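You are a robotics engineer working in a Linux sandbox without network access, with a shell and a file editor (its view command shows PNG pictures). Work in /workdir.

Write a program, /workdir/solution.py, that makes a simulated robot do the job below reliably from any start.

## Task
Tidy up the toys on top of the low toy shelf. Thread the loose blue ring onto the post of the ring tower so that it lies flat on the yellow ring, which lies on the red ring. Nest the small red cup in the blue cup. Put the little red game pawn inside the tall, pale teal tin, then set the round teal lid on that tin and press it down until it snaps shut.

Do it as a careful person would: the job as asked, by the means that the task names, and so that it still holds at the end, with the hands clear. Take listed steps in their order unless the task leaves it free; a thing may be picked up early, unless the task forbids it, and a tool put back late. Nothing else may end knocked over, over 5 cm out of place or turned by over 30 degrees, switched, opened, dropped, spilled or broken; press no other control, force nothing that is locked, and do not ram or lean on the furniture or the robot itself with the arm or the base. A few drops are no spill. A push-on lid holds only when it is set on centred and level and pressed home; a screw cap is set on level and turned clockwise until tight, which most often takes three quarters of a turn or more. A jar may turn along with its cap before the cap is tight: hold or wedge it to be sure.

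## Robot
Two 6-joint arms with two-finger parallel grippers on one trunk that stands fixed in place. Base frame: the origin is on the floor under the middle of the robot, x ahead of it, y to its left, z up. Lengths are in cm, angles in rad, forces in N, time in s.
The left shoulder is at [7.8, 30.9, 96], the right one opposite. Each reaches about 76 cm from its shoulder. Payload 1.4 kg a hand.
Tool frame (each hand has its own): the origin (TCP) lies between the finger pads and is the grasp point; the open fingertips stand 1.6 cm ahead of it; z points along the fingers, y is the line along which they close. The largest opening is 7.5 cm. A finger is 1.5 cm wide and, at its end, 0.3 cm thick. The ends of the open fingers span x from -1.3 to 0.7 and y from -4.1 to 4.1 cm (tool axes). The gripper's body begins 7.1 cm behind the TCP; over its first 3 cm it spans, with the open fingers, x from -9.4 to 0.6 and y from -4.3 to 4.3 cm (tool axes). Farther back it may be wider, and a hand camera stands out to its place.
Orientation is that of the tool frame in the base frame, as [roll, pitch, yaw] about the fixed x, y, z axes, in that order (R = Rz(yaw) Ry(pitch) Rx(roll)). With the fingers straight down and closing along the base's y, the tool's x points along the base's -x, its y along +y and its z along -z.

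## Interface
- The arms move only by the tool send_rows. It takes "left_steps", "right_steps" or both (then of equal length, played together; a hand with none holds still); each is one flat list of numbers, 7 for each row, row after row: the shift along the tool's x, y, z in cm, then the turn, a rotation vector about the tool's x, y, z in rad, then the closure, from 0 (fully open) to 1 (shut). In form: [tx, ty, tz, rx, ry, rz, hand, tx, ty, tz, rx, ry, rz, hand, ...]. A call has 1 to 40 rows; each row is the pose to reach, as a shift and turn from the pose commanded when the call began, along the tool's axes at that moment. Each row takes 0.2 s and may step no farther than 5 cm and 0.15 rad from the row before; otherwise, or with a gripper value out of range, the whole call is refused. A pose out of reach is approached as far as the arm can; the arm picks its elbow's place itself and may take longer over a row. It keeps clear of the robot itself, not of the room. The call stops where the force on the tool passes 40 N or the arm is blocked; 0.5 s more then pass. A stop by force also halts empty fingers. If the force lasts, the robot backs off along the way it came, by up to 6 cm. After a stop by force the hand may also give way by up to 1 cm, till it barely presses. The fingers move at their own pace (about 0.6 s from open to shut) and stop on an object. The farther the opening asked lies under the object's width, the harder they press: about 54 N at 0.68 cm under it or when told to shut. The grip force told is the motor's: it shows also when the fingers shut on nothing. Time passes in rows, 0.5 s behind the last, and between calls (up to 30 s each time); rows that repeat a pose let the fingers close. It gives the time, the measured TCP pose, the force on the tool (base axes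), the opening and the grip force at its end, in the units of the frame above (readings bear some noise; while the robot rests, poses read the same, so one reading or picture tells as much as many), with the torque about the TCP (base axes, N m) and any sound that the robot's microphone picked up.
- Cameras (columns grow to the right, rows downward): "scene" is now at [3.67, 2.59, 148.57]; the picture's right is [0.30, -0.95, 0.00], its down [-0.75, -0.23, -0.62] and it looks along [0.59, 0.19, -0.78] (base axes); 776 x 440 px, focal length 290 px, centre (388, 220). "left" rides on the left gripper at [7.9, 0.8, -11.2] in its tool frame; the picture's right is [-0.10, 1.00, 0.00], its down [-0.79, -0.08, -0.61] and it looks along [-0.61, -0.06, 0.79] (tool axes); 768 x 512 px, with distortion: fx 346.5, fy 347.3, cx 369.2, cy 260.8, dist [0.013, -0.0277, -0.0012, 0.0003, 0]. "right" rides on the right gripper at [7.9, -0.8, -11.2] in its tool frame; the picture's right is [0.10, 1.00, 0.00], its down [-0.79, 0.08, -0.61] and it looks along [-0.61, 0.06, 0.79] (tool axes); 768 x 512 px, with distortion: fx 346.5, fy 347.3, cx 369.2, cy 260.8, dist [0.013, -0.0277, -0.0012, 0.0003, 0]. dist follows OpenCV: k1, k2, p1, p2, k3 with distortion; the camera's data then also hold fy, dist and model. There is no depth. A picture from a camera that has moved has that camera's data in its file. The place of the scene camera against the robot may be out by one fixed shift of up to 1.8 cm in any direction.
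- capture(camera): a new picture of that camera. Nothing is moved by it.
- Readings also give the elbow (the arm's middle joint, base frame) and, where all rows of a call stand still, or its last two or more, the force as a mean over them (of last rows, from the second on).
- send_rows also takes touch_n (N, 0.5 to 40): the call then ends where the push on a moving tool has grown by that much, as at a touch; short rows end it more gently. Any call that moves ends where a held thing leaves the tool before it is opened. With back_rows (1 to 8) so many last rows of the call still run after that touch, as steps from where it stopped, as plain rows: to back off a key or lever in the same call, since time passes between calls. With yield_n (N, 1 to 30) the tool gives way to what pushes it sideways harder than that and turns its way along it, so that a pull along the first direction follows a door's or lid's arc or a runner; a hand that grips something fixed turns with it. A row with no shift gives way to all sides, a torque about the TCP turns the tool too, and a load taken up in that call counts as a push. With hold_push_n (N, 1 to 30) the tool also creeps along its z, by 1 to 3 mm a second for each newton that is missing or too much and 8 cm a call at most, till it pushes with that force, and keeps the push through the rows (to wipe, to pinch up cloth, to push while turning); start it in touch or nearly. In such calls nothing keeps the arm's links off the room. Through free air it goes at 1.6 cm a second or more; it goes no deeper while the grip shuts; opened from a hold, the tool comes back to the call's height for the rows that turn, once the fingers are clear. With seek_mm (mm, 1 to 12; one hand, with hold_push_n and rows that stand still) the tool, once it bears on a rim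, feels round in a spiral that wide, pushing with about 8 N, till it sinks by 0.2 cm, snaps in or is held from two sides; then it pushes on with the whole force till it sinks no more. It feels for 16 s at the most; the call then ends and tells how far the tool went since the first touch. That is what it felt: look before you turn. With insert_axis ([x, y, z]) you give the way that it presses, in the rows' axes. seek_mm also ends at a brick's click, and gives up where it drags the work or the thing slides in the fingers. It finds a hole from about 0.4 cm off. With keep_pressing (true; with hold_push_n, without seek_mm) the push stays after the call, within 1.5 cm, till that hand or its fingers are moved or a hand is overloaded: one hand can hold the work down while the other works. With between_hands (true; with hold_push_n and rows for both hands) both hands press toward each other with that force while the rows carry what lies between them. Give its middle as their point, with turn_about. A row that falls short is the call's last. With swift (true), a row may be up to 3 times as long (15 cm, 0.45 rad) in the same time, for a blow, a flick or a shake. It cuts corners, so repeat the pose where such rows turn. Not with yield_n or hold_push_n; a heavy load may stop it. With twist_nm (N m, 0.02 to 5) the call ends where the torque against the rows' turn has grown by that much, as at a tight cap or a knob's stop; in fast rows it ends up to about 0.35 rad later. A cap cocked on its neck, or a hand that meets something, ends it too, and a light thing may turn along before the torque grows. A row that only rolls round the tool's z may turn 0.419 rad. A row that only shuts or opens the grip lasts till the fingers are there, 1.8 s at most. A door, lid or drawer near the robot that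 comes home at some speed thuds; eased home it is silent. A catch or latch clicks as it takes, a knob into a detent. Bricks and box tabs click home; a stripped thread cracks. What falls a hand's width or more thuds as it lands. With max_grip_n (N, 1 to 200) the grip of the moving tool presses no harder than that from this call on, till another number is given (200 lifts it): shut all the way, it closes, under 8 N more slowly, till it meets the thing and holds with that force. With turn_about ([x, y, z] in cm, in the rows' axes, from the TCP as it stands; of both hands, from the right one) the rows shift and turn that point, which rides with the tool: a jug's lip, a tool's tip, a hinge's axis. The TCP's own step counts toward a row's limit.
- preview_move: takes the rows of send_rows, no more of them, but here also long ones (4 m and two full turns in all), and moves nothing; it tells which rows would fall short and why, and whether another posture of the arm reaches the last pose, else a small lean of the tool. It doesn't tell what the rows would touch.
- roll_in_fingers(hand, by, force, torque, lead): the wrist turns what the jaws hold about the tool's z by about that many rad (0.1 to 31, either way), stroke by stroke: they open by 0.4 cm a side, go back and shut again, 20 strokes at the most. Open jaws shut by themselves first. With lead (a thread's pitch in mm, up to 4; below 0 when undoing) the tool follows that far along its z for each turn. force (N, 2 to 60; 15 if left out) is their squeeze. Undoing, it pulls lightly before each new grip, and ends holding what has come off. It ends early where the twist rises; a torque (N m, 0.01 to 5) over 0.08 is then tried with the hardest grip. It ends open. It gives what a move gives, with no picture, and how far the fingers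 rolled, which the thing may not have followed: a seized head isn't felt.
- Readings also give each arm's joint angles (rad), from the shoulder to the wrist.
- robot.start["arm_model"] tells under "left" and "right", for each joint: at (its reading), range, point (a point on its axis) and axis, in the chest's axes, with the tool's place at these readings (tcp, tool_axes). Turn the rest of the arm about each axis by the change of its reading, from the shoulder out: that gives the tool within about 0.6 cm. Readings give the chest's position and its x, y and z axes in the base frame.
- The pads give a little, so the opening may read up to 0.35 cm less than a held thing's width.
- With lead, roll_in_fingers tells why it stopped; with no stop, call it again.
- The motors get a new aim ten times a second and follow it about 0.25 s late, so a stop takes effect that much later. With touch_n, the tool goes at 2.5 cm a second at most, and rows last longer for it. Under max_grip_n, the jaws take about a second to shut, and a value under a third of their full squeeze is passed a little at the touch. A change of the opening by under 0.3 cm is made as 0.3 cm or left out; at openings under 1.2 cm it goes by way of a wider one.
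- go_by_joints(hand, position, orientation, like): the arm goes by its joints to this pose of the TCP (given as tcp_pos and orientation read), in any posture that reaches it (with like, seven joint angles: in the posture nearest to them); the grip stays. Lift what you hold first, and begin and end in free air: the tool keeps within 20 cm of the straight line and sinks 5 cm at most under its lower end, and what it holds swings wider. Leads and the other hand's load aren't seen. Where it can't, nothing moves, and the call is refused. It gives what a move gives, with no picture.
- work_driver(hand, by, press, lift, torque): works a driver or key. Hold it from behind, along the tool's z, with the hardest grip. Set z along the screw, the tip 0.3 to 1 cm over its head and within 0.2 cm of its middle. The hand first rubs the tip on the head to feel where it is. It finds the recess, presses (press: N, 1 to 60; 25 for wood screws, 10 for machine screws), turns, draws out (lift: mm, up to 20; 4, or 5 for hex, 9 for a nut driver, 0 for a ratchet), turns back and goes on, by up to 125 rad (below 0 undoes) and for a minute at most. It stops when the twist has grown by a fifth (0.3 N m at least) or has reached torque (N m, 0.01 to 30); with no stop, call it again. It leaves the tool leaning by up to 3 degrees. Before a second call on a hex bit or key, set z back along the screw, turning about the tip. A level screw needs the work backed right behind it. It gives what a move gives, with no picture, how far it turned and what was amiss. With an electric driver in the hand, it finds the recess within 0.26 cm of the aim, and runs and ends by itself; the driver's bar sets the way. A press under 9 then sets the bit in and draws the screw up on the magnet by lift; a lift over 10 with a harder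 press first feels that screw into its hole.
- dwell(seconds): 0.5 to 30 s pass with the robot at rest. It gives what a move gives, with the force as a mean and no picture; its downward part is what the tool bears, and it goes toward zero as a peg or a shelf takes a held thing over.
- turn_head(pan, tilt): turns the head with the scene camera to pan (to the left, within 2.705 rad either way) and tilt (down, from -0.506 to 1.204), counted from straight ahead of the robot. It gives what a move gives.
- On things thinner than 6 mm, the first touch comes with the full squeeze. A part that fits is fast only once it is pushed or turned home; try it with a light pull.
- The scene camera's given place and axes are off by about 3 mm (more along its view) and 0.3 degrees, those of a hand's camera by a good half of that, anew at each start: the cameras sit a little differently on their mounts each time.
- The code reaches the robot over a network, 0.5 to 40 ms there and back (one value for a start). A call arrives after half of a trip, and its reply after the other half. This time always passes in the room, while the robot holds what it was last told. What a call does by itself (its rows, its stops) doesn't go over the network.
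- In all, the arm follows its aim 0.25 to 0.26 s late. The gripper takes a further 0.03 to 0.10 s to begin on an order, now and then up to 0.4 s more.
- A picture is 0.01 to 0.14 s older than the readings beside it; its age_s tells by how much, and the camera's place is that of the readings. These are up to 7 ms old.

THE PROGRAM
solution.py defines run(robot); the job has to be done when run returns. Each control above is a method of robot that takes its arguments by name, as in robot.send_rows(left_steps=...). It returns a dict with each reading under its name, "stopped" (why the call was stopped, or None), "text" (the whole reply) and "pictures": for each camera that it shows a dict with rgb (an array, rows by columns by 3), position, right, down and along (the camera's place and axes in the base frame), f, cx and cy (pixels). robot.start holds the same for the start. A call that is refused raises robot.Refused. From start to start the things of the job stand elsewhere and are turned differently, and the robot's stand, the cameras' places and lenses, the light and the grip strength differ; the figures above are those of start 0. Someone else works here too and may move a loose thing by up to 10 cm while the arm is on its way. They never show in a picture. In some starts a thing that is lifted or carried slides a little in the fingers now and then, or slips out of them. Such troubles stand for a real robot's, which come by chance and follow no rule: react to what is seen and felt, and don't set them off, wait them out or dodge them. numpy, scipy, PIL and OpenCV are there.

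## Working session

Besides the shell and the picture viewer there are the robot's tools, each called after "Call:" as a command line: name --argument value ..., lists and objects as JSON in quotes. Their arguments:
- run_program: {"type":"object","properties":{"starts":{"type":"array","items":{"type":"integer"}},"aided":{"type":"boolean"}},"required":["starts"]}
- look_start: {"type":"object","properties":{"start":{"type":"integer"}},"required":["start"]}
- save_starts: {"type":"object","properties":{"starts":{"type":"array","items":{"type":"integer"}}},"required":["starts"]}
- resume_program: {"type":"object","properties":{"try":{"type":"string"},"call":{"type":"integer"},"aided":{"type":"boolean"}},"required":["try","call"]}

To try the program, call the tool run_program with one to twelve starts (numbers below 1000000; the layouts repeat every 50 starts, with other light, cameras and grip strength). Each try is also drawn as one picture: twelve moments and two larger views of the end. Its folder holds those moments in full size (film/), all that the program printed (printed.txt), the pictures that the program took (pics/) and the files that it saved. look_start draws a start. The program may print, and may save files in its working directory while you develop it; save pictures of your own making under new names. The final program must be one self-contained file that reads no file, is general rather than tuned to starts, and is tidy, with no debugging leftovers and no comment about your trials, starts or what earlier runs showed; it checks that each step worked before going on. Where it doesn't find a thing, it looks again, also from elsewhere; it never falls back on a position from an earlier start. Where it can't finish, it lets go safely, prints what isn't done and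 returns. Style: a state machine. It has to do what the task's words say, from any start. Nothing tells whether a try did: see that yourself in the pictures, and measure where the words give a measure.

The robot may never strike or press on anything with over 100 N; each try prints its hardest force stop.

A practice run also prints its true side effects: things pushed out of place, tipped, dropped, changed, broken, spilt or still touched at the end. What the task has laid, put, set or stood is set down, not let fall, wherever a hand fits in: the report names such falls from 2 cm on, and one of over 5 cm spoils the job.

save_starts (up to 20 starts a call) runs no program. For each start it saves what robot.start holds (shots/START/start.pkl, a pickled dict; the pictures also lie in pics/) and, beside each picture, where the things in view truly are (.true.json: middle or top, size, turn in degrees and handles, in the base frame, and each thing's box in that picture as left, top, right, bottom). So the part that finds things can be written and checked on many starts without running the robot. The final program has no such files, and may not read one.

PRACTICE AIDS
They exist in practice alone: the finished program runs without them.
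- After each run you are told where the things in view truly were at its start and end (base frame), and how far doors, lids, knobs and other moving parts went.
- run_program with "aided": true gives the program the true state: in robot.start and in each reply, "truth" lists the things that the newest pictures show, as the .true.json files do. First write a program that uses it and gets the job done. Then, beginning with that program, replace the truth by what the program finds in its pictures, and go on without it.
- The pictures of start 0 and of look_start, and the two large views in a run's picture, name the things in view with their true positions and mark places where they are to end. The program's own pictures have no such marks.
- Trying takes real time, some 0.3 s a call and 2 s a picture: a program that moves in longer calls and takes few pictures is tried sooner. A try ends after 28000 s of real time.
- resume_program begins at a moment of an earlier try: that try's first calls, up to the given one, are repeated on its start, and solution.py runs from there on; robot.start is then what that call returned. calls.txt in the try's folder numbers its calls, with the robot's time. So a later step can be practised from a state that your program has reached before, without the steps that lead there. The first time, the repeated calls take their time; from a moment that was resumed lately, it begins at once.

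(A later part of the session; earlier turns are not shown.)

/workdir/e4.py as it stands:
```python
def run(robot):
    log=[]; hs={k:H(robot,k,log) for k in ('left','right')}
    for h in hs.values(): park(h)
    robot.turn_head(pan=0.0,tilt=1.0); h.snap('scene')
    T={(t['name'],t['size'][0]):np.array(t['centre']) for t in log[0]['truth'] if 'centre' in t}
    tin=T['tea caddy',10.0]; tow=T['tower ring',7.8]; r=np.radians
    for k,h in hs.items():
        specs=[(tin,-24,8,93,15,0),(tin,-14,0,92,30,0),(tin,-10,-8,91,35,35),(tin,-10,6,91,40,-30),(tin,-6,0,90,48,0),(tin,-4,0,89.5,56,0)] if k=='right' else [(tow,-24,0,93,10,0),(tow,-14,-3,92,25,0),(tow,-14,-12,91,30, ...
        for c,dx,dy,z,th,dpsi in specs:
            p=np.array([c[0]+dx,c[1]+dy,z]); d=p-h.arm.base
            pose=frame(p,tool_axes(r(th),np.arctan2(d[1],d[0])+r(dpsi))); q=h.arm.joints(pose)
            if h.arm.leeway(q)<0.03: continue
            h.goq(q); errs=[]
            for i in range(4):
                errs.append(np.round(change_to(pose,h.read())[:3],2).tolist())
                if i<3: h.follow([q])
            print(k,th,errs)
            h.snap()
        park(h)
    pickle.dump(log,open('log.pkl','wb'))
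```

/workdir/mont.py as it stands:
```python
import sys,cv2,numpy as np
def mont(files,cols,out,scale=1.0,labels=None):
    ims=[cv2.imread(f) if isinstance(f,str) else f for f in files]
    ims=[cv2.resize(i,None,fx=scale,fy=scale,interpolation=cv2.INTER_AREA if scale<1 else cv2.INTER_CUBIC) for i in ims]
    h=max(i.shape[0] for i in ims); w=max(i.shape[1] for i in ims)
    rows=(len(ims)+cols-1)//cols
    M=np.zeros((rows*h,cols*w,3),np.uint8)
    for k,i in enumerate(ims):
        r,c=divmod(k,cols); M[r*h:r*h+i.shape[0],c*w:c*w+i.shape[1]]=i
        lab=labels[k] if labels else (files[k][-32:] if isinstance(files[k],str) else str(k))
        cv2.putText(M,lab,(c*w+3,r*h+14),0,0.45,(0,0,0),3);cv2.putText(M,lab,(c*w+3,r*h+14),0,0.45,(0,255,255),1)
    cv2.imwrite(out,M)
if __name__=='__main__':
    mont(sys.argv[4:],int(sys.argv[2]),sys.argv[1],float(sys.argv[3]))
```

```bash
cd /workdir; ls; ls runs; wc -l src/*.py dev.py exp_ctl.py e4.py; cat src/a_base.py src/b_shapes.py
```

```text
an3.py
an4.py
an5.py
built.py
cal1.py
cal2.py
cal3.py
cal4.py
carve.py
dev.py
e1.py
e2.py
e3.py
e4.py
exp_ctl.py
kin.py
lib0.py
mont.py
pics
runs
shots
solution.py
src
start0
tab.py
tmp.pkl
v
vox.pkl
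002_start1
004_start8
005_start8
006_start29
007_start0
007_start1
007_start10
007_start12
007_start13
007_start14
007_start22
007_start29
007_start3
007_start35
007_start38
007_start5
   62 src/a_base.py
   77 src/b_shapes.py
  217 src/c_vision.py
   87 src/d_hand_shape.py
   28 dev.py
   38 exp_ctl.py
   20 e4.py
  529 total
"""Tidies the toy shelf: ring on the tower, cup in cup, pawn in the tin, lid on the tin.

Lengths are in cm, angles in rad, poses are 4 x 4 matrices in the base frame.
"""
from dataclasses import dataclass, field

import cv2
import numpy as np
from scipy.spatial.transform import Rotation

UP = np.array([0.0, 0.0, 1.0])
SHELF_TOP = 70.0


# ----------------------------------------------------------------------------- geometry

def turn(vector):
    return cv2.Rodrigues(np.asarray(vector, float))[0]


def turn_vector(matrix):
    return Rotation.from_matrix(matrix).as_rotvec()


def frame(place, axes=None):
    pose = np.eye(4)
    pose[:3, 3] = place
    if axes is not None:
        pose[:3, :3] = axes
    return pose


def inverse(pose):
    axes = pose[:3, :3].T
    return frame(-axes @ pose[:3, 3], axes)


def carry(pose, points):
    return np.asarray(points) @ pose[:3, :3].T + pose[:3, 3]


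def shifted(pose, shift):
    return frame(pose[:3, 3] + shift, pose[:3, :3])


def nudged(pose, change):
    """The pose shifted by change[:3] and turned about its origin by change[3:]."""
    return frame(pose[:3, 3] + change[:3], turn(change[3:]) @ pose[:3, :3])


def change_to(goal, pose):
    """The change that nudges the pose to the goal."""
    return np.r_[goal[:3, 3] - pose[:3, 3], turn_vector(goal[:3, :3] @ pose[:3, :3].T)]


def length(vector):
    return float(np.linalg.norm(vector))


def box_corners(xs, ys, zs):
    return np.array([(x, y, z) for x in xs for y in ys for z in zs], float)


# ----------------------------------------------------------------------------- the toys

@dataclass
class Part:
    """A convex solid of revolution, given by (radius, height) pairs, or a flat opening."""
    look: str
    profile: list

    def __post_init__(self):
        self.radii, self.heights = np.array(self.profile, float).T
        self.is_opening = len(self.profile) == 1
        angles = np.linspace(0, 2 * np.pi, 48, endpoint=False)
        self.points = np.vstack([np.c_[r * np.cos(angles), r * np.sin(angles), np.full(48, z)]
                                 for r, z in self.profile])


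SHAPES = {
    "ring": [Part("blue", [(2.9, 0), (3.2, 0.35), (3.2, 1.45), (2.9, 1.8)]),
             Part("dark", [(1.25, 1.8)])],
    "tower": [Part("yellow", [(3.6, 3.4), (3.9, 3.75), (3.9, 4.85), (3.6, 5.2)]),
              Part("red", [(4.3, 1.6), (4.55, 1.95), (4.55, 3.05), (4.3, 3.4)]),
              Part("plain", [(0.92, 5.2), (0.92, 12.0)]),
              Part(None, [(5.5, 0), (5.5, 1.6)])],
    "red cup": [Part("red", [(2.03, 0), (2.38, 1.0), (2.54, 4.0)])],
    "blue cup": [Part("blue", [(2.33, 0), (2.82, 1.3), (2.95, 4.2)])],
    "pawn": [Part("red", [(1.27, 0), (1.27, 0.45), (0.46, 1.3)]),
             Part("red", [(0.45, 1.3), (0.36, 2.9)]),
             Part("red", [(0.4, 2.9), (0.7, 3.45), (0.28, 4.3)])],
    "tin": [Part("teal", [(5.0, 0), (5.0, 12.8)]),
            Part("dark", [(4.85, 12.8)])],
    "lid": [Part("teal", [(5.17, 0), (5.17, 0.92)]),
            Part("teal", [(1.0, 2.6), (1.23, 2.8), (1.23, 3.15), (0.95, 3.35)]),
            Part(None, [(0.6, 0.9), (0.6, 2.6)])],
}


@dataclass
class Thing:
    """A toy. Its frame lies in the middle of its foot, with z along its axis."""
    name: str
    pose: np.ndarray

    @property
    def parts(self):
        return SHAPES[self.name]

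    @property
    def place(self):
        return self.pose[:3, 3]

    @property
    def axis(self):
        return self.pose[:3, 2]

    @property
    def radius(self):
        return max(part.radii.max() for part in self.parts)

    @property
    def height(self):
        return max(part.heights.max() for part in self.parts)

    def distance(self, points):
        """About how far the points lie outside the thing, taken as solid."""
        local = carry(inverse(self.pose), points)
        out, up = np.hypot(local[..., 0], local[..., 1]), local[..., 2]
        nearest = np.inf
        for part in self.parts:
            if not part.is_opening:
                aside = out - np.interp(up, part.heights, part.radii)
                beyond = np.maximum(part.heights[0] - up, up - part.heights[-1])
                gap = np.where((aside > 0) & (beyond > 0), np.hypot(aside, beyond),
                               np.maximum(aside, beyond))
                nearest = np.minimum(nearest, gap)
        return nearest
```

```bash
cd /workdir; cat src/c_vision.py src/d_hand_shape.py
```

```text
# ----------------------------------------------------------------------------- pictures

LEAST_CONTRAST = {"red": 0.2, "blue": 0.25, "yellow": 0.2, "teal": 0.045, "dark": 0.45, "plain": 0.16}


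def likeness(look, colours):
    """How much the colours have of a look, largely regardless of the light's strength."""
    red, green, blue = colours[..., 0], colours[..., 1], colours[..., 2]
    if look == "red":
        return (red - green) / (red + green + 12)
    if look == "blue":
        return (blue - red) / (blue + red + 12)
    if look == "teal":
        return np.minimum((green - red) / (green + red + 20), 0.12)
    if look == "yellow":
        return (green - blue) / (green + blue + 40) - 2 * np.maximum(likeness("red", colours) - 0.17, 0)
    return -np.log(red + green + blue + 30)


class View:
    """A picture with its camera. blind marks the pixels that the robot itself covers."""

    def __init__(self, picture):
        axes = np.column_stack([picture["right"], picture["down"], picture["along"]])
        self.pose = frame(picture["position"], Rotation.from_matrix(axes).as_matrix())
        self.focal = np.array([picture["f"], picture.get("fy", picture["f"])])
        self.centre = np.array([picture["cx"], picture["cy"]])
        self.distortion = np.array(picture.get("dist", np.zeros(5)), float)
        self.image = np.asarray(picture["rgb"], np.float32)[..., :3]
        self.blind = np.zeros(self.image.shape[:2], np.uint8)

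    def project(self, points):
        local = carry(inverse(self.pose), points)
        x, y = (local[..., :2] / np.maximum(local[..., 2:], 0.5)).T
        k1, k2, p1, p2, k3 = self.distortion
        square = np.minimum(x * x + y * y, 2.2)
        gain = 1 + square * (k1 + square * (k2 + square * k3))
        bent = np.array([x * gain + 2 * p1 * x * y + p2 * (square + 2 * x * x),
                         y * gain + 2 * p2 * x * y + p1 * (square + 2 * y * y)])
        return bent.T * self.focal + self.centre

    def depth(self, points):
        return (points - self.pose[:3, 3]) @ self.pose[:3, 2]

    def on_level(self, pixels, height):
        """Where the rays through the pixels meet the level plane of that height."""
        flat = (np.asarray(pixels, float).reshape(-1, 1, 2) - self.centre) / self.focal
        flat = cv2.undistortPoints(flat, np.eye(3), self.distortion).reshape(-1, 2)
        rays = np.c_[flat, np.ones(len(flat))] @ self.pose[:3, :3].T
        return self.pose[:3, 3] + rays * (height - self.pose[2, 3]) / rays[:, 2:]

    def colours(self, pixels):
        pixels = pixels.astype(np.float32)
        return cv2.remap(self.image, pixels[..., 0], pixels[..., 1], cv2.INTER_LINEAR,
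                         borderMode=cv2.BORDER_REPLICATE)

    def shows(self, pixels):
        rows, columns = self.blind.shape
        x, y = np.round(pixels).astype(int).T
        inside = (x > 3) & (x < columns - 4) & (y > 3) & (y < rows - 4)
        return (inside & (self.blind[np.clip(y, 0, rows - 1), np.clip(x, 0, columns - 1)] == 0)).T

    def paint(self, mask, points, margin=0):
        """Fills the convex hull of the points in the mask."""
        points = points[self.depth(points) > 1]
        if len(points) > 2:
            hull = cv2.convexHull(np.round(self.project(points) * 8).astype(np.int32))
            cv2.fillConvexPoly(mask, hull, 1, shift=3)
            if margin:
                cv2.polylines(mask, [hull], True, 1, 2 * margin, shift=3)


def hidden(eye, points, things):
    """Which of the points have one of the things between them and the eye."""
    covered = np.zeros(len(points), bool)
    reach = np.linalg.norm(points - eye, axis=1)
    rays = (points - eye) / reach[:, None]
    for thing in things:
        middle = thing.place + thing.axis * thing.height / 2 - eye
        along = rays @ middle
        chord = thing.radius ** 2 + thing.height ** 2 / 4 - (middle @ middle - along ** 2)
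        half = np.sqrt(np.maximum(chord, 0))
        first, last = along - half, np.minimum(along + half, reach - 0.1)
        near = np.flatnonzero((chord > 0) & (last > first))
        if len(near):
            steps = np.linspace(first[near], last[near], 24).T
            covered[near] |= (thing.distance(eye + rays[near, None] * steps[..., None]) < -0.05).any(axis=1)
    return covered


def outline(view, thing, part):
    """Points along the part's outline in the picture, and the outward normals there."""
    points = carry(thing.pose, part.points)
    eye = carry(inverse(thing.pose), view.pose[:3, 3])
    if view.depth(points).min() < 1 or (part.is_opening and eye[2] < part.heights[0] + 2):
        return np.zeros((0, 3)), np.zeros((0, 2))
    pixels = view.project(points)
    order = cv2.convexHull(pixels.astype(np.float32), returnPoints=False).ravel()
    order = np.r_[order, order[0]]
    sides = np.diff(pixels[order], axis=0)
    spans = np.linalg.norm(sides, axis=1) + 1e-9
    walked = np.r_[0, np.cumsum(spans)]
    stops = np.linspace(0, walked[-1], int(np.clip(walked[-1] / 4, 16, 100)), endpoint=False) + 0.01
    side = np.searchsorted(walked, stops) - 1
    share = ((stops - walked[side]) / spans[side])[:, None]
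    normals = np.c_[sides[side, 1], -sides[side, 0]] / spans[side, None]
    return points[order[side]] * (1 - share) + points[order[side + 1]] * share, normals


def find_edges(view, look, pixels, normals, reach):
    """How far along each normal the edge of that look lies (px), nan where there is none."""
    offsets = np.arange(-reach - 4, reach + 5)
    lines = pixels[:, None] + normals[:, None] * offsets[:, None]
    across = normals[:, None, ::-1] * [1, -1]
    colours = sum(view.colours(lines + across * k) for k in (-1, 0, 1)) / 3
    inner = (colours[:, 1:-7] + colours[:, 2:-6]) / 2
    outer = (colours[:, 6:-2] + colours[:, 7:-1]) / 2
    if look == "plain":
        contrast = np.linalg.norm(np.log((inner + 15) / (outer + 15)), axis=2)
    else:
        contrast = likeness(look, inner) - likeness(look, outer)
    sharpness = np.linalg.norm(colours[:, 5:-3] - colours[:, 3:-5], axis=2)
    sharpness /= np.linalg.norm(inner - outer, axis=2) + 5
    merit = contrast * np.minimum(sharpness, 1) * (1 - 0.4 * (offsets[4:-4] / reach) ** 2)
    best = np.argmax(np.where(view.shows(lines[:, 4:-4]), merit, -1), axis=1)
    each = np.arange(len(pixels))
    step = inner[each, best] - outer[each, best]
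    window = colours[each[:, None], best[:, None] + np.arange(2, 7)] - outer[each, best][:, None]
    filled = np.einsum("nkc,nc->nk", window, step) / ((step ** 2).sum(axis=1)[:, None] + 1e-6)
    found = offsets[best + 4] + np.clip(filled, 0, 1).sum(axis=1) - 2.5
    good = (contrast[each, best] > LEAST_CONTRAST[look]) & (best > 0) & (best < 2 * reach)
    return np.where(good, found, np.nan)


def measure(view, thing, things, reach):
    """The thing's visible outline points, their normals, and the offsets to the edges found."""
    found = [(np.zeros((0, 3)), np.zeros((0, 2)), np.zeros(0))]
    for part in thing.parts:
        if part.look is None or (part.look == "plain" and reach > 5):
            continue
        points, normals = outline(view, thing, part)
        pixels = view.project(points)
        keep = view.shows(pixels)
        keep[keep] = ~hidden(view.pose[:3, 3], points[keep], things)
        if not part.is_opening:
            backdrop = np.zeros_like(view.blind)
            for other in things:
                for other_part in other.parts:
                    if other_part is not part and other_part.look == part.look:
                        view.paint(backdrop, carry(other.pose, other_part.points))
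            x, y = np.round(pixels[keep] + 2 * normals[keep]).astype(int).T
            keep[keep] = backdrop[y, x] == 0
        if keep.any():
            found.append((points[keep], normals[keep],
                          find_edges(view, part.look, pixels[keep], normals[keep], reach)))
    return [np.concatenate(column) for column in zip(*found)]


@dataclass
class Match:
    """How many outline points of a thing should show, and how many lie on an edge."""
    expected: int = 0
    confirmed: int = 0

    @property
    def share(self):
        return self.confirmed / max(self.expected, 1)


def pixel_slopes(view, points, normals):
    """How fast each point's pixel moves along its normal as the point moves in space."""
    local = carry(inverse(view.pose), points)
    along = normals * view.focal / local[:, 2:]
    return np.c_[along, -(along * local[:, :2]).sum(axis=1) / local[:, 2]] @ view.pose[:3, :3].T


def fit_view(view, things, doubts, camera_doubt, pivot, reaches, held=None):
    """Moves the camera and the things till their outlines lie on the picture's edges.

    doubts gives for each thing to be fitted, and camera_doubt for the camera, how uncertain
    the six parts of its pose are. The camera turns about the pivot; held rides with it.
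    Returns the matches by name.
    """
    fitted = [thing for thing in things if thing.name in doubts]
    prior = 1 / np.concatenate([camera_doubt] + [doubts[thing.name] for thing in fitted]) ** 2
    total, pivot, matches = np.zeros(len(prior)), frame(pivot), {}
    for reach in reaches:
        rows, misses, owners = [np.zeros((0, len(prior)))], [np.zeros(0)], []
        for k, thing in enumerate(fitted):
            points, normals, offsets = measure(view, thing, things, reach)
            matches[thing.name] = Match(len(points))
            seen = np.isfinite(offsets)
            points, slopes = points[seen], pixel_slopes(view, points[seen], normals[seen])
            row = np.zeros((len(points), len(prior)))
            row[:, 6 * k + 6:6 * k + 12] = np.c_[slopes, np.cross(points - thing.place, slopes)]
            if thing is not held:
                row[:, :6] = -np.c_[slopes, np.cross(points - pivot[:3, 3], slopes)]
            rows.append(row)
            misses.append(offsets[seen])
            owners += [thing.name] * len(points)
        rows, misses, step = np.vstack(rows), np.concatenate(misses), np.zeros(len(prior))
        for scale in np.geomspace(reach, max(reach / 6, 0.7), 5):
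            weights = 1 / (1 + ((misses - rows @ step) / scale) ** 2) ** 2 / max(scale, 1.2) ** 2
            step = np.linalg.solve((rows.T * weights) @ rows + np.diag(prior),
                                   rows.T @ (weights * misses) - prior * total)
        for name, miss in zip(owners, misses - rows @ step):
            matches[name].confirmed += int(abs(miss) < 1.6)
        total += step
        for k, thing in enumerate(fitted):
            thing.pose = nudged(thing.pose, step[6 * k + 6:6 * k + 12])
        motion = nudged(pivot, step[:6]) @ inverse(pivot)
        view.pose, pivot = motion @ view.pose, frame(carry(motion, pivot[:3, 3]))
        if held is not None:
            held.pose = motion @ held.pose
    return matches


# ----------------------------------------------------------------------------- the robot's shape

FULL_OPENING = 7.5
# Cuts through a finger in the tool frame: z, least x, greatest x, thickness.
FINGER_CUTS = [(1.6, -0.4, 0.6, 0.3), (1.0, -1.2, 0.6, 0.4), (-1.05, -3.0, 0.6, 0.85),
               (-4.3, -6.8, 0.6, 2.3), (-5.3, -9.3, 0.6, 2.8), (-7.1, -9.4, 0.6, 2.8)]
# Edges of an open finger that its camera sees, as lines through points in the tool frame.
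FINGER_EDGES = [[(0.6, 4.1, 1.2), (0.6, 4.49, -0.95), (0.6, 6.0, -4.65)],
                [(-4.0, 3.75, -2.2), (-2.0, 3.75, -0.1), (-1.4, 3.75, 0.6)]]


def gripper_pieces(opening):
    """Convex pieces, by their corners in the tool frame, that make up fingers and slides."""
    pieces = [box_corners((-9.4, 0.6), (-4.4, 4.4), (-5.8, -8.6))]
    for side in (-1, 1):
        cuts = [box_corners((low, high), side * (opening / 2 + np.array([0, thick])), [z])
                for z, low, high, thick in FINGER_CUTS]
        pieces += [np.vstack(pair) for pair in zip(cuts, cuts[1:])]
    return pieces


class Arm:
    """Kinematics. The joints are swing, shoulder, elbow, wrist pitch, wrist side and roll."""
    SHOULDER_OUT, UPPER, FORE, FORE_BEND, WRIST, HAND, TCP_ASIDE = 2.0, 26.4, 25.22, 0.2402, 7.4, 16.63, 4.4
    LOW = np.array([-2.0, -1.53, 0.36, -1.53, -1.53, -2.05])
    HIGH = np.array([2.0, 2.05, 3.05, 1.53, 1.53, 2.05])

    def __init__(self, start, side):
        points = np.array(start["arm_model"][side]["point"]) + start["chest position"]
        self.base = np.r_[points[0, :2], points[1, 2]]

    def chain(self, joints):
        """The tool's pose, the joints' places and their axes."""
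        swing, shoulder, elbow, pitch, side, roll = joints
        out = np.array([np.cos(swing), np.sin(swing), 0])
        aside = np.array([-out[1], out[0], 0])

        def leaning(angle):
            return np.sin(angle) * out + np.cos(angle) * UP

        link, under = leaning(shoulder + elbow + pitch), leaning(shoulder + elbow + pitch + np.pi / 2)
        places = np.cumsum([self.base, self.SHOULDER_OUT * out, self.UPPER * leaning(shoulder),
                            self.FORE * leaning(shoulder + elbow - self.FORE_BEND),
                            self.WRIST * link, np.zeros(3)], axis=0)
        z = np.cos(side) * link + np.sin(side) * aside
        across = np.cos(side) * aside - np.sin(side) * link
        x = np.cos(roll) * under + np.sin(roll) * across
        y = np.cos(roll) * across - np.sin(roll) * under
        pose = frame(places[5] + self.HAND * z + self.TCP_ASIDE * x, np.column_stack([x, y, z]))
        return pose, places, np.array([UP, aside, aside, aside, -under, z])

    def pose(self, joints):
        return self.chain(joints)[0]

    def joints(self, pose):
        """The joints for a pose; for one beyond reach, those with the elbow straight."""
        x, _, z, place = pose[:3].T
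        wrist = place - self.HAND * z - self.TCP_ASIDE * x - self.base
        swing = np.arctan2(wrist[1], wrist[0])
        out = np.array([np.cos(swing), np.sin(swing), 0])
        aside = np.array([-out[1], out[0], 0])
        side, lean = np.arcsin(z @ aside), np.arctan2(z @ out, z[2]) % (2 * np.pi)
        link, under = np.sin(lean) * out + np.cos(lean) * UP, np.cos(lean) * out - np.sin(lean) * UP
        roll = np.arctan2(x @ (np.cos(side) * aside - np.sin(side) * link), x @ under)
        far = wrist @ out - self.SHOULDER_OUT - self.WRIST * np.sin(lean)
        high = wrist[2] - self.WRIST * np.cos(lean)
        cosine = (far ** 2 + high ** 2 - self.UPPER ** 2 - self.FORE ** 2) / (2 * self.UPPER * self.FORE)
        bend = np.arccos(np.clip(cosine, -1, 1))
        shoulder = np.arctan2(far, high) - np.arctan2(self.FORE * np.sin(bend),
                                                      self.UPPER + self.FORE * np.cos(bend))
        elbow = bend + self.FORE_BEND
        return np.array([swing, shoulder, elbow, lean - shoulder - elbow, side, roll])

    def leeway(self, joints):
        """How far the joints are from their limits."""
        return float(np.minimum(joints - self.LOW, self.HIGH - joints).min())

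    def jacobian(self, joints):
        pose, places, axes = self.chain(joints)
        return np.vstack([np.cross(axes, pose[:3, 3] - places).T, axes.T])


def tool_axes(tilt, heading):
    """Fingers down, then leaning by tilt toward the heading; they close along a level line."""
    return turn(heading * UP) @ turn([0, -tilt, 0]) @ np.diag([-1.0, 1.0, -1.0])
```

```bash
cd /workdir; cat dev.py exp_ctl.py e4.py; cat cal4.py
```

```text
import glob,json,pickle,sys
src=''.join(open(f).read() for f in sorted(glob.glob('/workdir/src/*.py')))
open('/workdir/built.py','w').write(src)
from built import *
from mont import mont
np.set_printoptions(precision=2,suppress=True,linewidth=170)
NAMES={('tower ring',6.4):'ring',('tower ring',7.8):'tower',('stacking cup',5.2):'red cup',('stacking cup',6.0):'blue cup',('game pawn',2.6):'pawn',('tea caddy',10.0):'tin',('tea caddy lid',10.4):'lid'}
def truth_things(lst):
    T={}
    for t in lst:
        n=NAMES.get((t['name'],t['size'][0]))
        if n and 'centre' in t: T[n]=np.array([*t['centre'][:2],70. if n=='tower' else t['foot_top_z'][0]])
    return T
def shot_truth(s):
    T={}
    for c in ('scene','left','right'): T.update(truth_things(json.load(open(f'/workdir/shots/{s}/pics/000_{c}.true.json'))['things']))
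    return T
def shot(s): return pickle.load(open(f'/workdir/shots/{s}/start.pkl','rb'))
def rdpose(rd,k): return frame(rd[k+'_tcp_pos'],Rotation.from_euler('xyz',rd[k+'_orientation']).as_matrix())
def draw(view,things,scale=2,reach=3):
    im=cv2.resize(np.clip(view.image[...,::-1],0,255).astype(np.uint8),None,fx=scale,fy=scale,interpolation=cv2.INTER_CUBIC)
    P=lambda p:tuple(np.round((p+0.5)*scale-0.5).astype(int).tolist())
    cs,_=cv2.findContours(cv2.resize(view.blind,None,fx=scale,fy=scale),cv2.RETR_LIST,cv2.CHAIN_APPROX_SIMPLE); cv2.drawContours(im,cs,-1,(255,0,255),1)
    for t in things:
        pts,nor,off=measure(view,t,things,reach)[:3]
        for p,o in zip(view.project(pts),off):
            cv2.circle(im,P(p),1,(0,0,255) if not np.isfinite(o) else (0,255,0) if abs(o)<1 else (0,255,255),-1)
    return im

import pickle
FRICTION=np.array([0.004,0.012,0.011,0.009,0.005,0.005])
class H:
    def __init__(s,robot,side,log):
        s.rb,s.side,s.log=robot,side,log; s.arm=Arm(robot.start,side); s.rd=robot.start
        s.aim=s.read(); s.lag={1:FRICTION.copy(),-1:-FRICTION}; s.way=np.ones(6); s.cl=0.
    def read(s): return frame(s.rd[s.side+'_tcp_pos'],Rotation.from_euler('xyz',s.rd[s.side+'_orientation']).as_matrix())
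    def q(s): return s.arm.joints(s.read())
    def raw(s,poses,**kw):
        rows=[]
        for p in poses:
            d=inverse(s.aim)@p; rows+=[*d[:3,3],*turn_vector(d[:3,:3]),s.cl]
        s.rd=s.rb.send_rows(**{s.side+'_steps':[float(x) for x in rows]},**kw); s.aim=poses[-1]
        if s.rd['stopped']: print('STOP',s.rd['stopped'])
    def follow(s,qs):
        poses=[]; prev=s.q(); aimq=s.arm.joints(s.aim); asked=np.zeros(6,bool)
        for q in qs:
            mv=np.abs(q-prev)>0.001; asked|=mv
            s.way=np.where(mv,np.sign(q-prev),s.way); prev=np.where(mv,q,prev)
            aimq=np.where(asked,q+np.where(s.way>0,s.lag[1],s.lag[-1]),aimq); poses.append(s.arm.pose(aimq))
        poses.append(poses[-1])
        for i in range(0,len(poses),40): s.raw(poses[i:i+40])
        l=np.clip(aimq-s.q(),-2.5*FRICTION,2.5*FRICTION)
        for w in (1,-1): s.lag[w]=np.where(asked&(s.way==w),l,s.lag[w])
    def goq(s,q):
        q0=s.q(); n=int(np.abs(q-q0).max()/0.02)+1
        f=[s.arm.pose(q0+(q-q0)*t) for t in np.linspace(0,1,n+1)]
        c=[change_to(b,a) for a,b in zip(f,f[1:])]
        n=int(n*max(max(length(x[:3])/2.8,length(x[3:])/0.09) for x in c))+1
        s.follow([q0+(q-q0)*t for t in np.linspace(0,1,n+1)[1:]])
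    def line(s,goal,step=1.0):
        p0=s.read(); c=change_to(goal,p0); n=int(max(length(c[:3])/step,length(c[3:])/0.07))+1
        s.follow([s.arm.joints(nudged(p0,c*t)) for t in np.linspace(0,1,n+1)[1:]])
    def snap(s,cam=None,tag=''):
        rep=s.rb.capture(camera=cam or s.side)
        s.log.append(dict(tag=tag,cam=cam or s.side,pic=rep['pictures'][cam or s.side],truth=rep.get('truth'),rd={k:v for k,v in s.rd.items() if k not in('pictures','text','arm_model')},way=s.way.copy()))
def park(h): h.goq(np.array([0.6 if h.side=='left' else -0.6,-0.35,1.85,1.4,0,0]))
def run(robot):
    log=[]; hs={k:H(robot,k,log) for k in ('left','right')}
    for h in hs.values(): park(h)
    robot.turn_head(pan=0.0,tilt=1.0); h.snap('scene')
    T={(t['name'],t['size'][0]):np.array(t['centre']) for t in log[0]['truth'] if 'centre' in t}
    tin=T['tea caddy',10.0]; tow=T['tower ring',7.8]; r=np.radians
    for k,h in hs.items():
        specs=[(tin,-24,8,93,15,0),(tin,-14,0,92,30,0),(tin,-10,-8,91,35,35),(tin,-10,6,91,40,-30),(tin,-6,0,90,48,0),(tin,-4,0,89.5,56,0)] if k=='right' else [(tow,-24,0,93,10,0),(tow,-14,-3,92,25,0),(tow,-14,-12,91,30,-30),(tow,-10,-6,91,35,25),(tin,-8,8,90,48,0),(tin,-4,3,89.5,57,0)]
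        for c,dx,dy,z,th,dpsi in specs:
            p=np.array([c[0]+dx,c[1]+dy,z]); d=p-h.arm.base
            pose=frame(p,tool_axes(r(th),np.arctan2(d[1],d[0])+r(dpsi))); q=h.arm.joints(pose)
            if h.arm.leeway(q)<0.03: continue
            h.goq(q); errs=[]
            for i in range(4):
                errs.append(np.round(change_to(pose,h.read())[:3],2).tolist())
                if i<3: h.follow([q])
            print(k,th,errs)
            h.snap()
        park(h)
    pickle.dump(log,open('log.pkl','wb'))
from dev import *
def ray_plane(v,px,tool,axis,val):
    c=carry(inverse(tool),v.pose[:3,3]); p=carry(inverse(tool),v.on_level(px,70.))
    d=p-c; return c+d*((val-c[axis])/d[:,axis])[:,None]
d=shot(8); v=View(d['pictures']['right']); tool=rdpose(d,'right')
print(ray_plane(v,np.array([(272,208),(246,240),(135,322),(92,390),(150,470)],float),tool,0,0.6))
print(ray_plane(v,np.array([(467,226),(492,268),(540,310),(600,358),(615,386),(545,465)],float),tool,0,0.6))
print(ray_plane(v,np.array([(280,215),(276,270),(270,320),(262,370)],float),tool,1,-3.75))
print(ray_plane(v,np.array([(453,240),(453,300),(454,420)],float),tool,1,3.75))
# dense mean outline, as y over z in the plane x=0.6
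zs=np.r_[np.arange(1.2,-7.6,-0.3)]
y0=np.interp(-zs,[-1.6,0.5,4.6,5.5,7.6],[4.0,4.4,6.3,6.6,4.3])
data=[(View(shot(s)['pictures'][k]),rdpose(shot(s),k),k) for s in range(40) for k in ('left','right')]
Y={1:y0.copy(),-1:y0.copy()}; sh=np.zeros((80,3))
for it,reach in enumerate([25,18,12,8,5,4,4,4]):
    R={1:[],-1:[]}
    for i,(v,tool,k) in enumerate(data):
        rows=[];ms=[];tmp={}
        for side in (1,-1):
            sg=side*(1 if k=='right' else -1)
            P=carry(tool,np.c_[np.full(len(zs),0.6),sg*Y[side],zs]+sh[i]); px=v.project(P)
            t=np.gradient(px,axis=0); n=np.c_[t[:,1],-t[:,0]]*sg; n/=np.linalg.norm(n,axis=1)[:,None]
            off=find_edges(v,'dark',px,n,reach); g=pixel_slopes(v,P,n)@tool[:3,:3]
            tmp[side]=(off,g,sg); ok=np.isfinite(off); rows.append(g[ok]); ms.append(off[ok])
        A=np.vstack(rows);b=np.concatenate(ms);x=np.zeros(3)
        if it>1:
          for _ in range(4):
            w=1/(1+((b-A@x)/(reach/4))**2); x=np.linalg.solve((A.T*w)@A+np.eye(3)*25,A.T@(w*b)-25*sh[i])
        sh[i]+=x
        for side,(off,g,sg) in tmp.items(): R[side].append((off-g@x)/(g[:,1]*sg))
    for side in Y: Y[side]+=np.nan_to_num(np.nanmedian(R[side],0))
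    sh-=sh.mean(0)
print(np.c_[zs,Y[1],Y[-1],np.nanmedian(np.abs(R[1]),0)*10,np.isfinite(R[1]).mean(0)]); print(sh.std(0),np.abs(sh).max(0),sh[59],sh[16:18])
zi=np.arange(0.6,-2.5,-0.3); xi=np.interp(-zi,[-1.0,0.1,2.2,4.3],[-1.1,-2.0,-4.0,-6.8]); R=[]
for i,(v,tool,k) in enumerate(data):
  for sg in (1,-1):
    P=carry(tool,np.c_[xi,np.full(len(zi),sg*3.75),zi]+sh[i]); px=v.project(P)
    t=np.gradient(px,axis=0); n=np.c_[t[:,1],-t[:,0]]*-sg; n/=np.linalg.norm(n,axis=1)[:,None]
    off=find_edges(v,'dark',px,n,7); g=pixel_slopes(v,P,n)@tool[:3,:3]; R.append(off/(g[:,1]*sg))
print(np.c_[xi,zi,3.75+np.nanmedian(R,0),np.nanmedian(np.abs(R-np.nanmedian(R,0)),0),np.isfinite(R).mean(0)])
```

View /workdir/runs/007_start1/film.png

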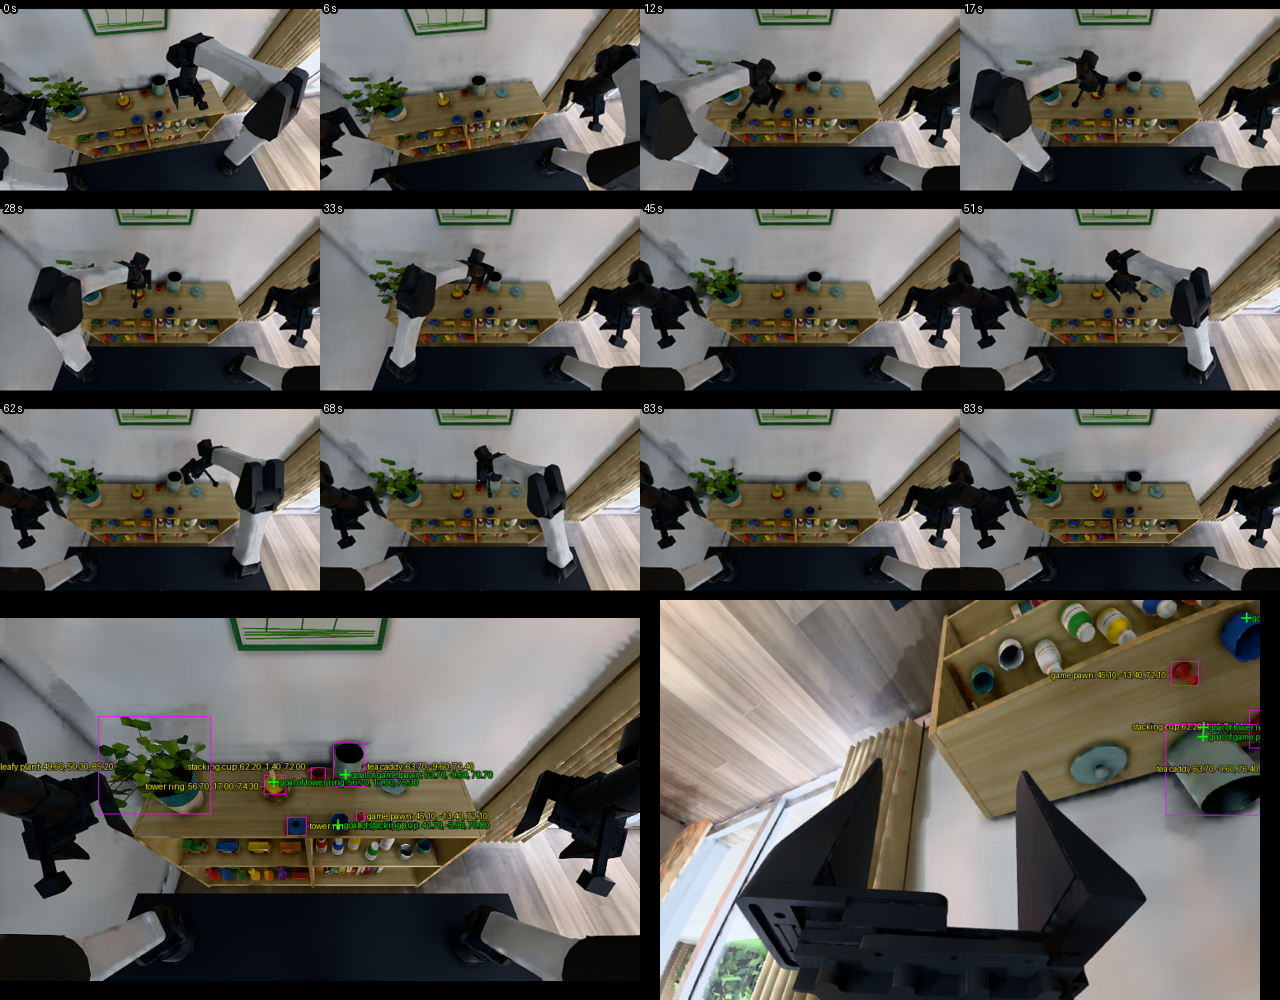

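```bash
cd /workdir; ls runs/007_start1 runs/007_start1/film; cat runs/007_start1/calls.txt | head -30; cat runs/007_start1/printed.txt; cat mont.py
```

```text
runs/007_start1:
calls.txt
film
film.png
log.pkl
pics
printed.txt
solution.py

runs/007_start1/film:
00_0s.png
01_6s.png
02_12s.png
03_17s.png
04_28s.png
05_33s.png
06_45s.png
07_51s.png
08_62s.png
09_68s.png
10_83s.png
11_83s.png
1 2.4 s send_rows
2 5.5 s send_rows
3 6.7 s turn_head
4 6.7 s capture
5 10.0 s send_rows
6 11.0 s send_rows
7 11.9 s send_rows
8 12.9 s send_rows
9 12.9 s capture
10 14.4 s send_rows
11 15.4 s send_rows
12 16.3 s send_rows
13 17.3 s send_rows
14 17.3 s capture
15 19.7 s send_rows
16 20.6 s send_rows
17 21.6 s send_rows
18 22.5 s send_rows
19 22.5 s capture
20 25.9 s send_rows
21 26.8 s send_rows
22 27.8 s send_rows
23 28.7 s send_rows
24 28.7 s capture
25 31.1 s send_rows
26 32.0 s send_rows
27 33.0 s send_rows
28 33.9 s send_rows
29 33.9 s capture
30 35.3 s send_rows
left 10 [[-0.05, 0.02, -0.03], [-0.07, -0.03, -0.04], [0.02, -0.04, 0.04], [-0.15, 0.04, -0.01]]
left 25 [[-0.11, 0.08, -0.15], [-0.13, 0.01, 0.03], [0.41, -0.25, 0.42], [0.1, 0.01, 0.09]]
left 30 [[-0.15, -0.12, -0.1], [-0.06, -0.01, 0.03], [-0.04, 0.01, 0.09], [0.03, 0.07, 0.08]]
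left 35 [[0.05, 0.06, -0.08], [0.0, 0.03, 0.03], [0.03, 0.18, 0.02], [0.19, -0.15, 0.18]]
left 48 [[-0.28, -0.22, -0.21], [-0.13, 0.13, -0.13], [0.11, -0.26, 0.35], [0.22, -0.09, 0.32]]
left 57 [[0.04, 0.19, -0.2], [0.0, 0.04, -0.01], [0.06, 0.1, -0.02], [0.16, -0.01, 0.39]]
right 15 [[0.07, -0.33, -0.05], [0.02, -0.15, -0.01], [0.21, 0.16, 0.23], [-0.09, -0.08, -0.16]]
right 30 [[-0.13, -0.01, 0.05], [0.06, 0.07, 0.1], [0.25, 0.11, 0.32], [-0.24, -0.02, -0.12]]
right 35 [[0.22, 0.04, 0.11], [-0.09, 0.01, 0.03], [-0.01, 0.03, -0.01], [0.14, 0.04, -0.15]]
right 40 [[-0.11, -0.03, 0.04], [-0.17, -0.04, -0.11], [-0.07, -0.1, 0.08], [0.1, 0.2, 0.18]]
right 48 [[-0.29, -0.21, -0.25], [0.04, 0.03, 0.05], [0.17, 0.29, 0.26], [0.06, -0.09, -0.01]]
right 56 [[-0.06, 0.07, -0.34], [0.03, 0.09, -0.05], [0.07, -0.09, 0.21], [-0.11, 0.17, -0.01]]
import sys,cv2,numpy as np
def mont(files,cols,out,scale=1.0,labels=None):
    ims=[cv2.imread(f) if isinstance(f,str) else f for f in files]
    ims=[cv2.resize(i,None,fx=scale,fy=scale,interpolation=cv2.INTER_AREA if scale<1 else cv2.INTER_CUBIC) for i in ims]
    h=max(i.shape[0] for i in ims); w=max(i.shape[1] for i in ims)
    rows=(len(ims)+cols-1)//cols
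    M=np.zeros((rows*h,cols*w,3),np.uint8)
    for k,i in enumerate(ims):
        r,c=divmod(k,cols); M[r*h:r*h+i.shape[0],c*w:c*w+i.shape[1]]=i
        lab=labels[k] if labels else (files[k][-32:] if isinstance(files[k],str) else str(k))
        cv2.putText(M,lab,(c*w+3,r*h+14),0,0.45,(0,0,0),3);cv2.putText(M,lab,(c*w+3,r*h+14),0,0.45,(0,255,255),1)
    cv2.imwrite(out,M)
if __name__=='__main__':
    mont(sys.argv[4:],int(sys.argv[2]),sys.argv[1],float(sys.argv[3]))
```

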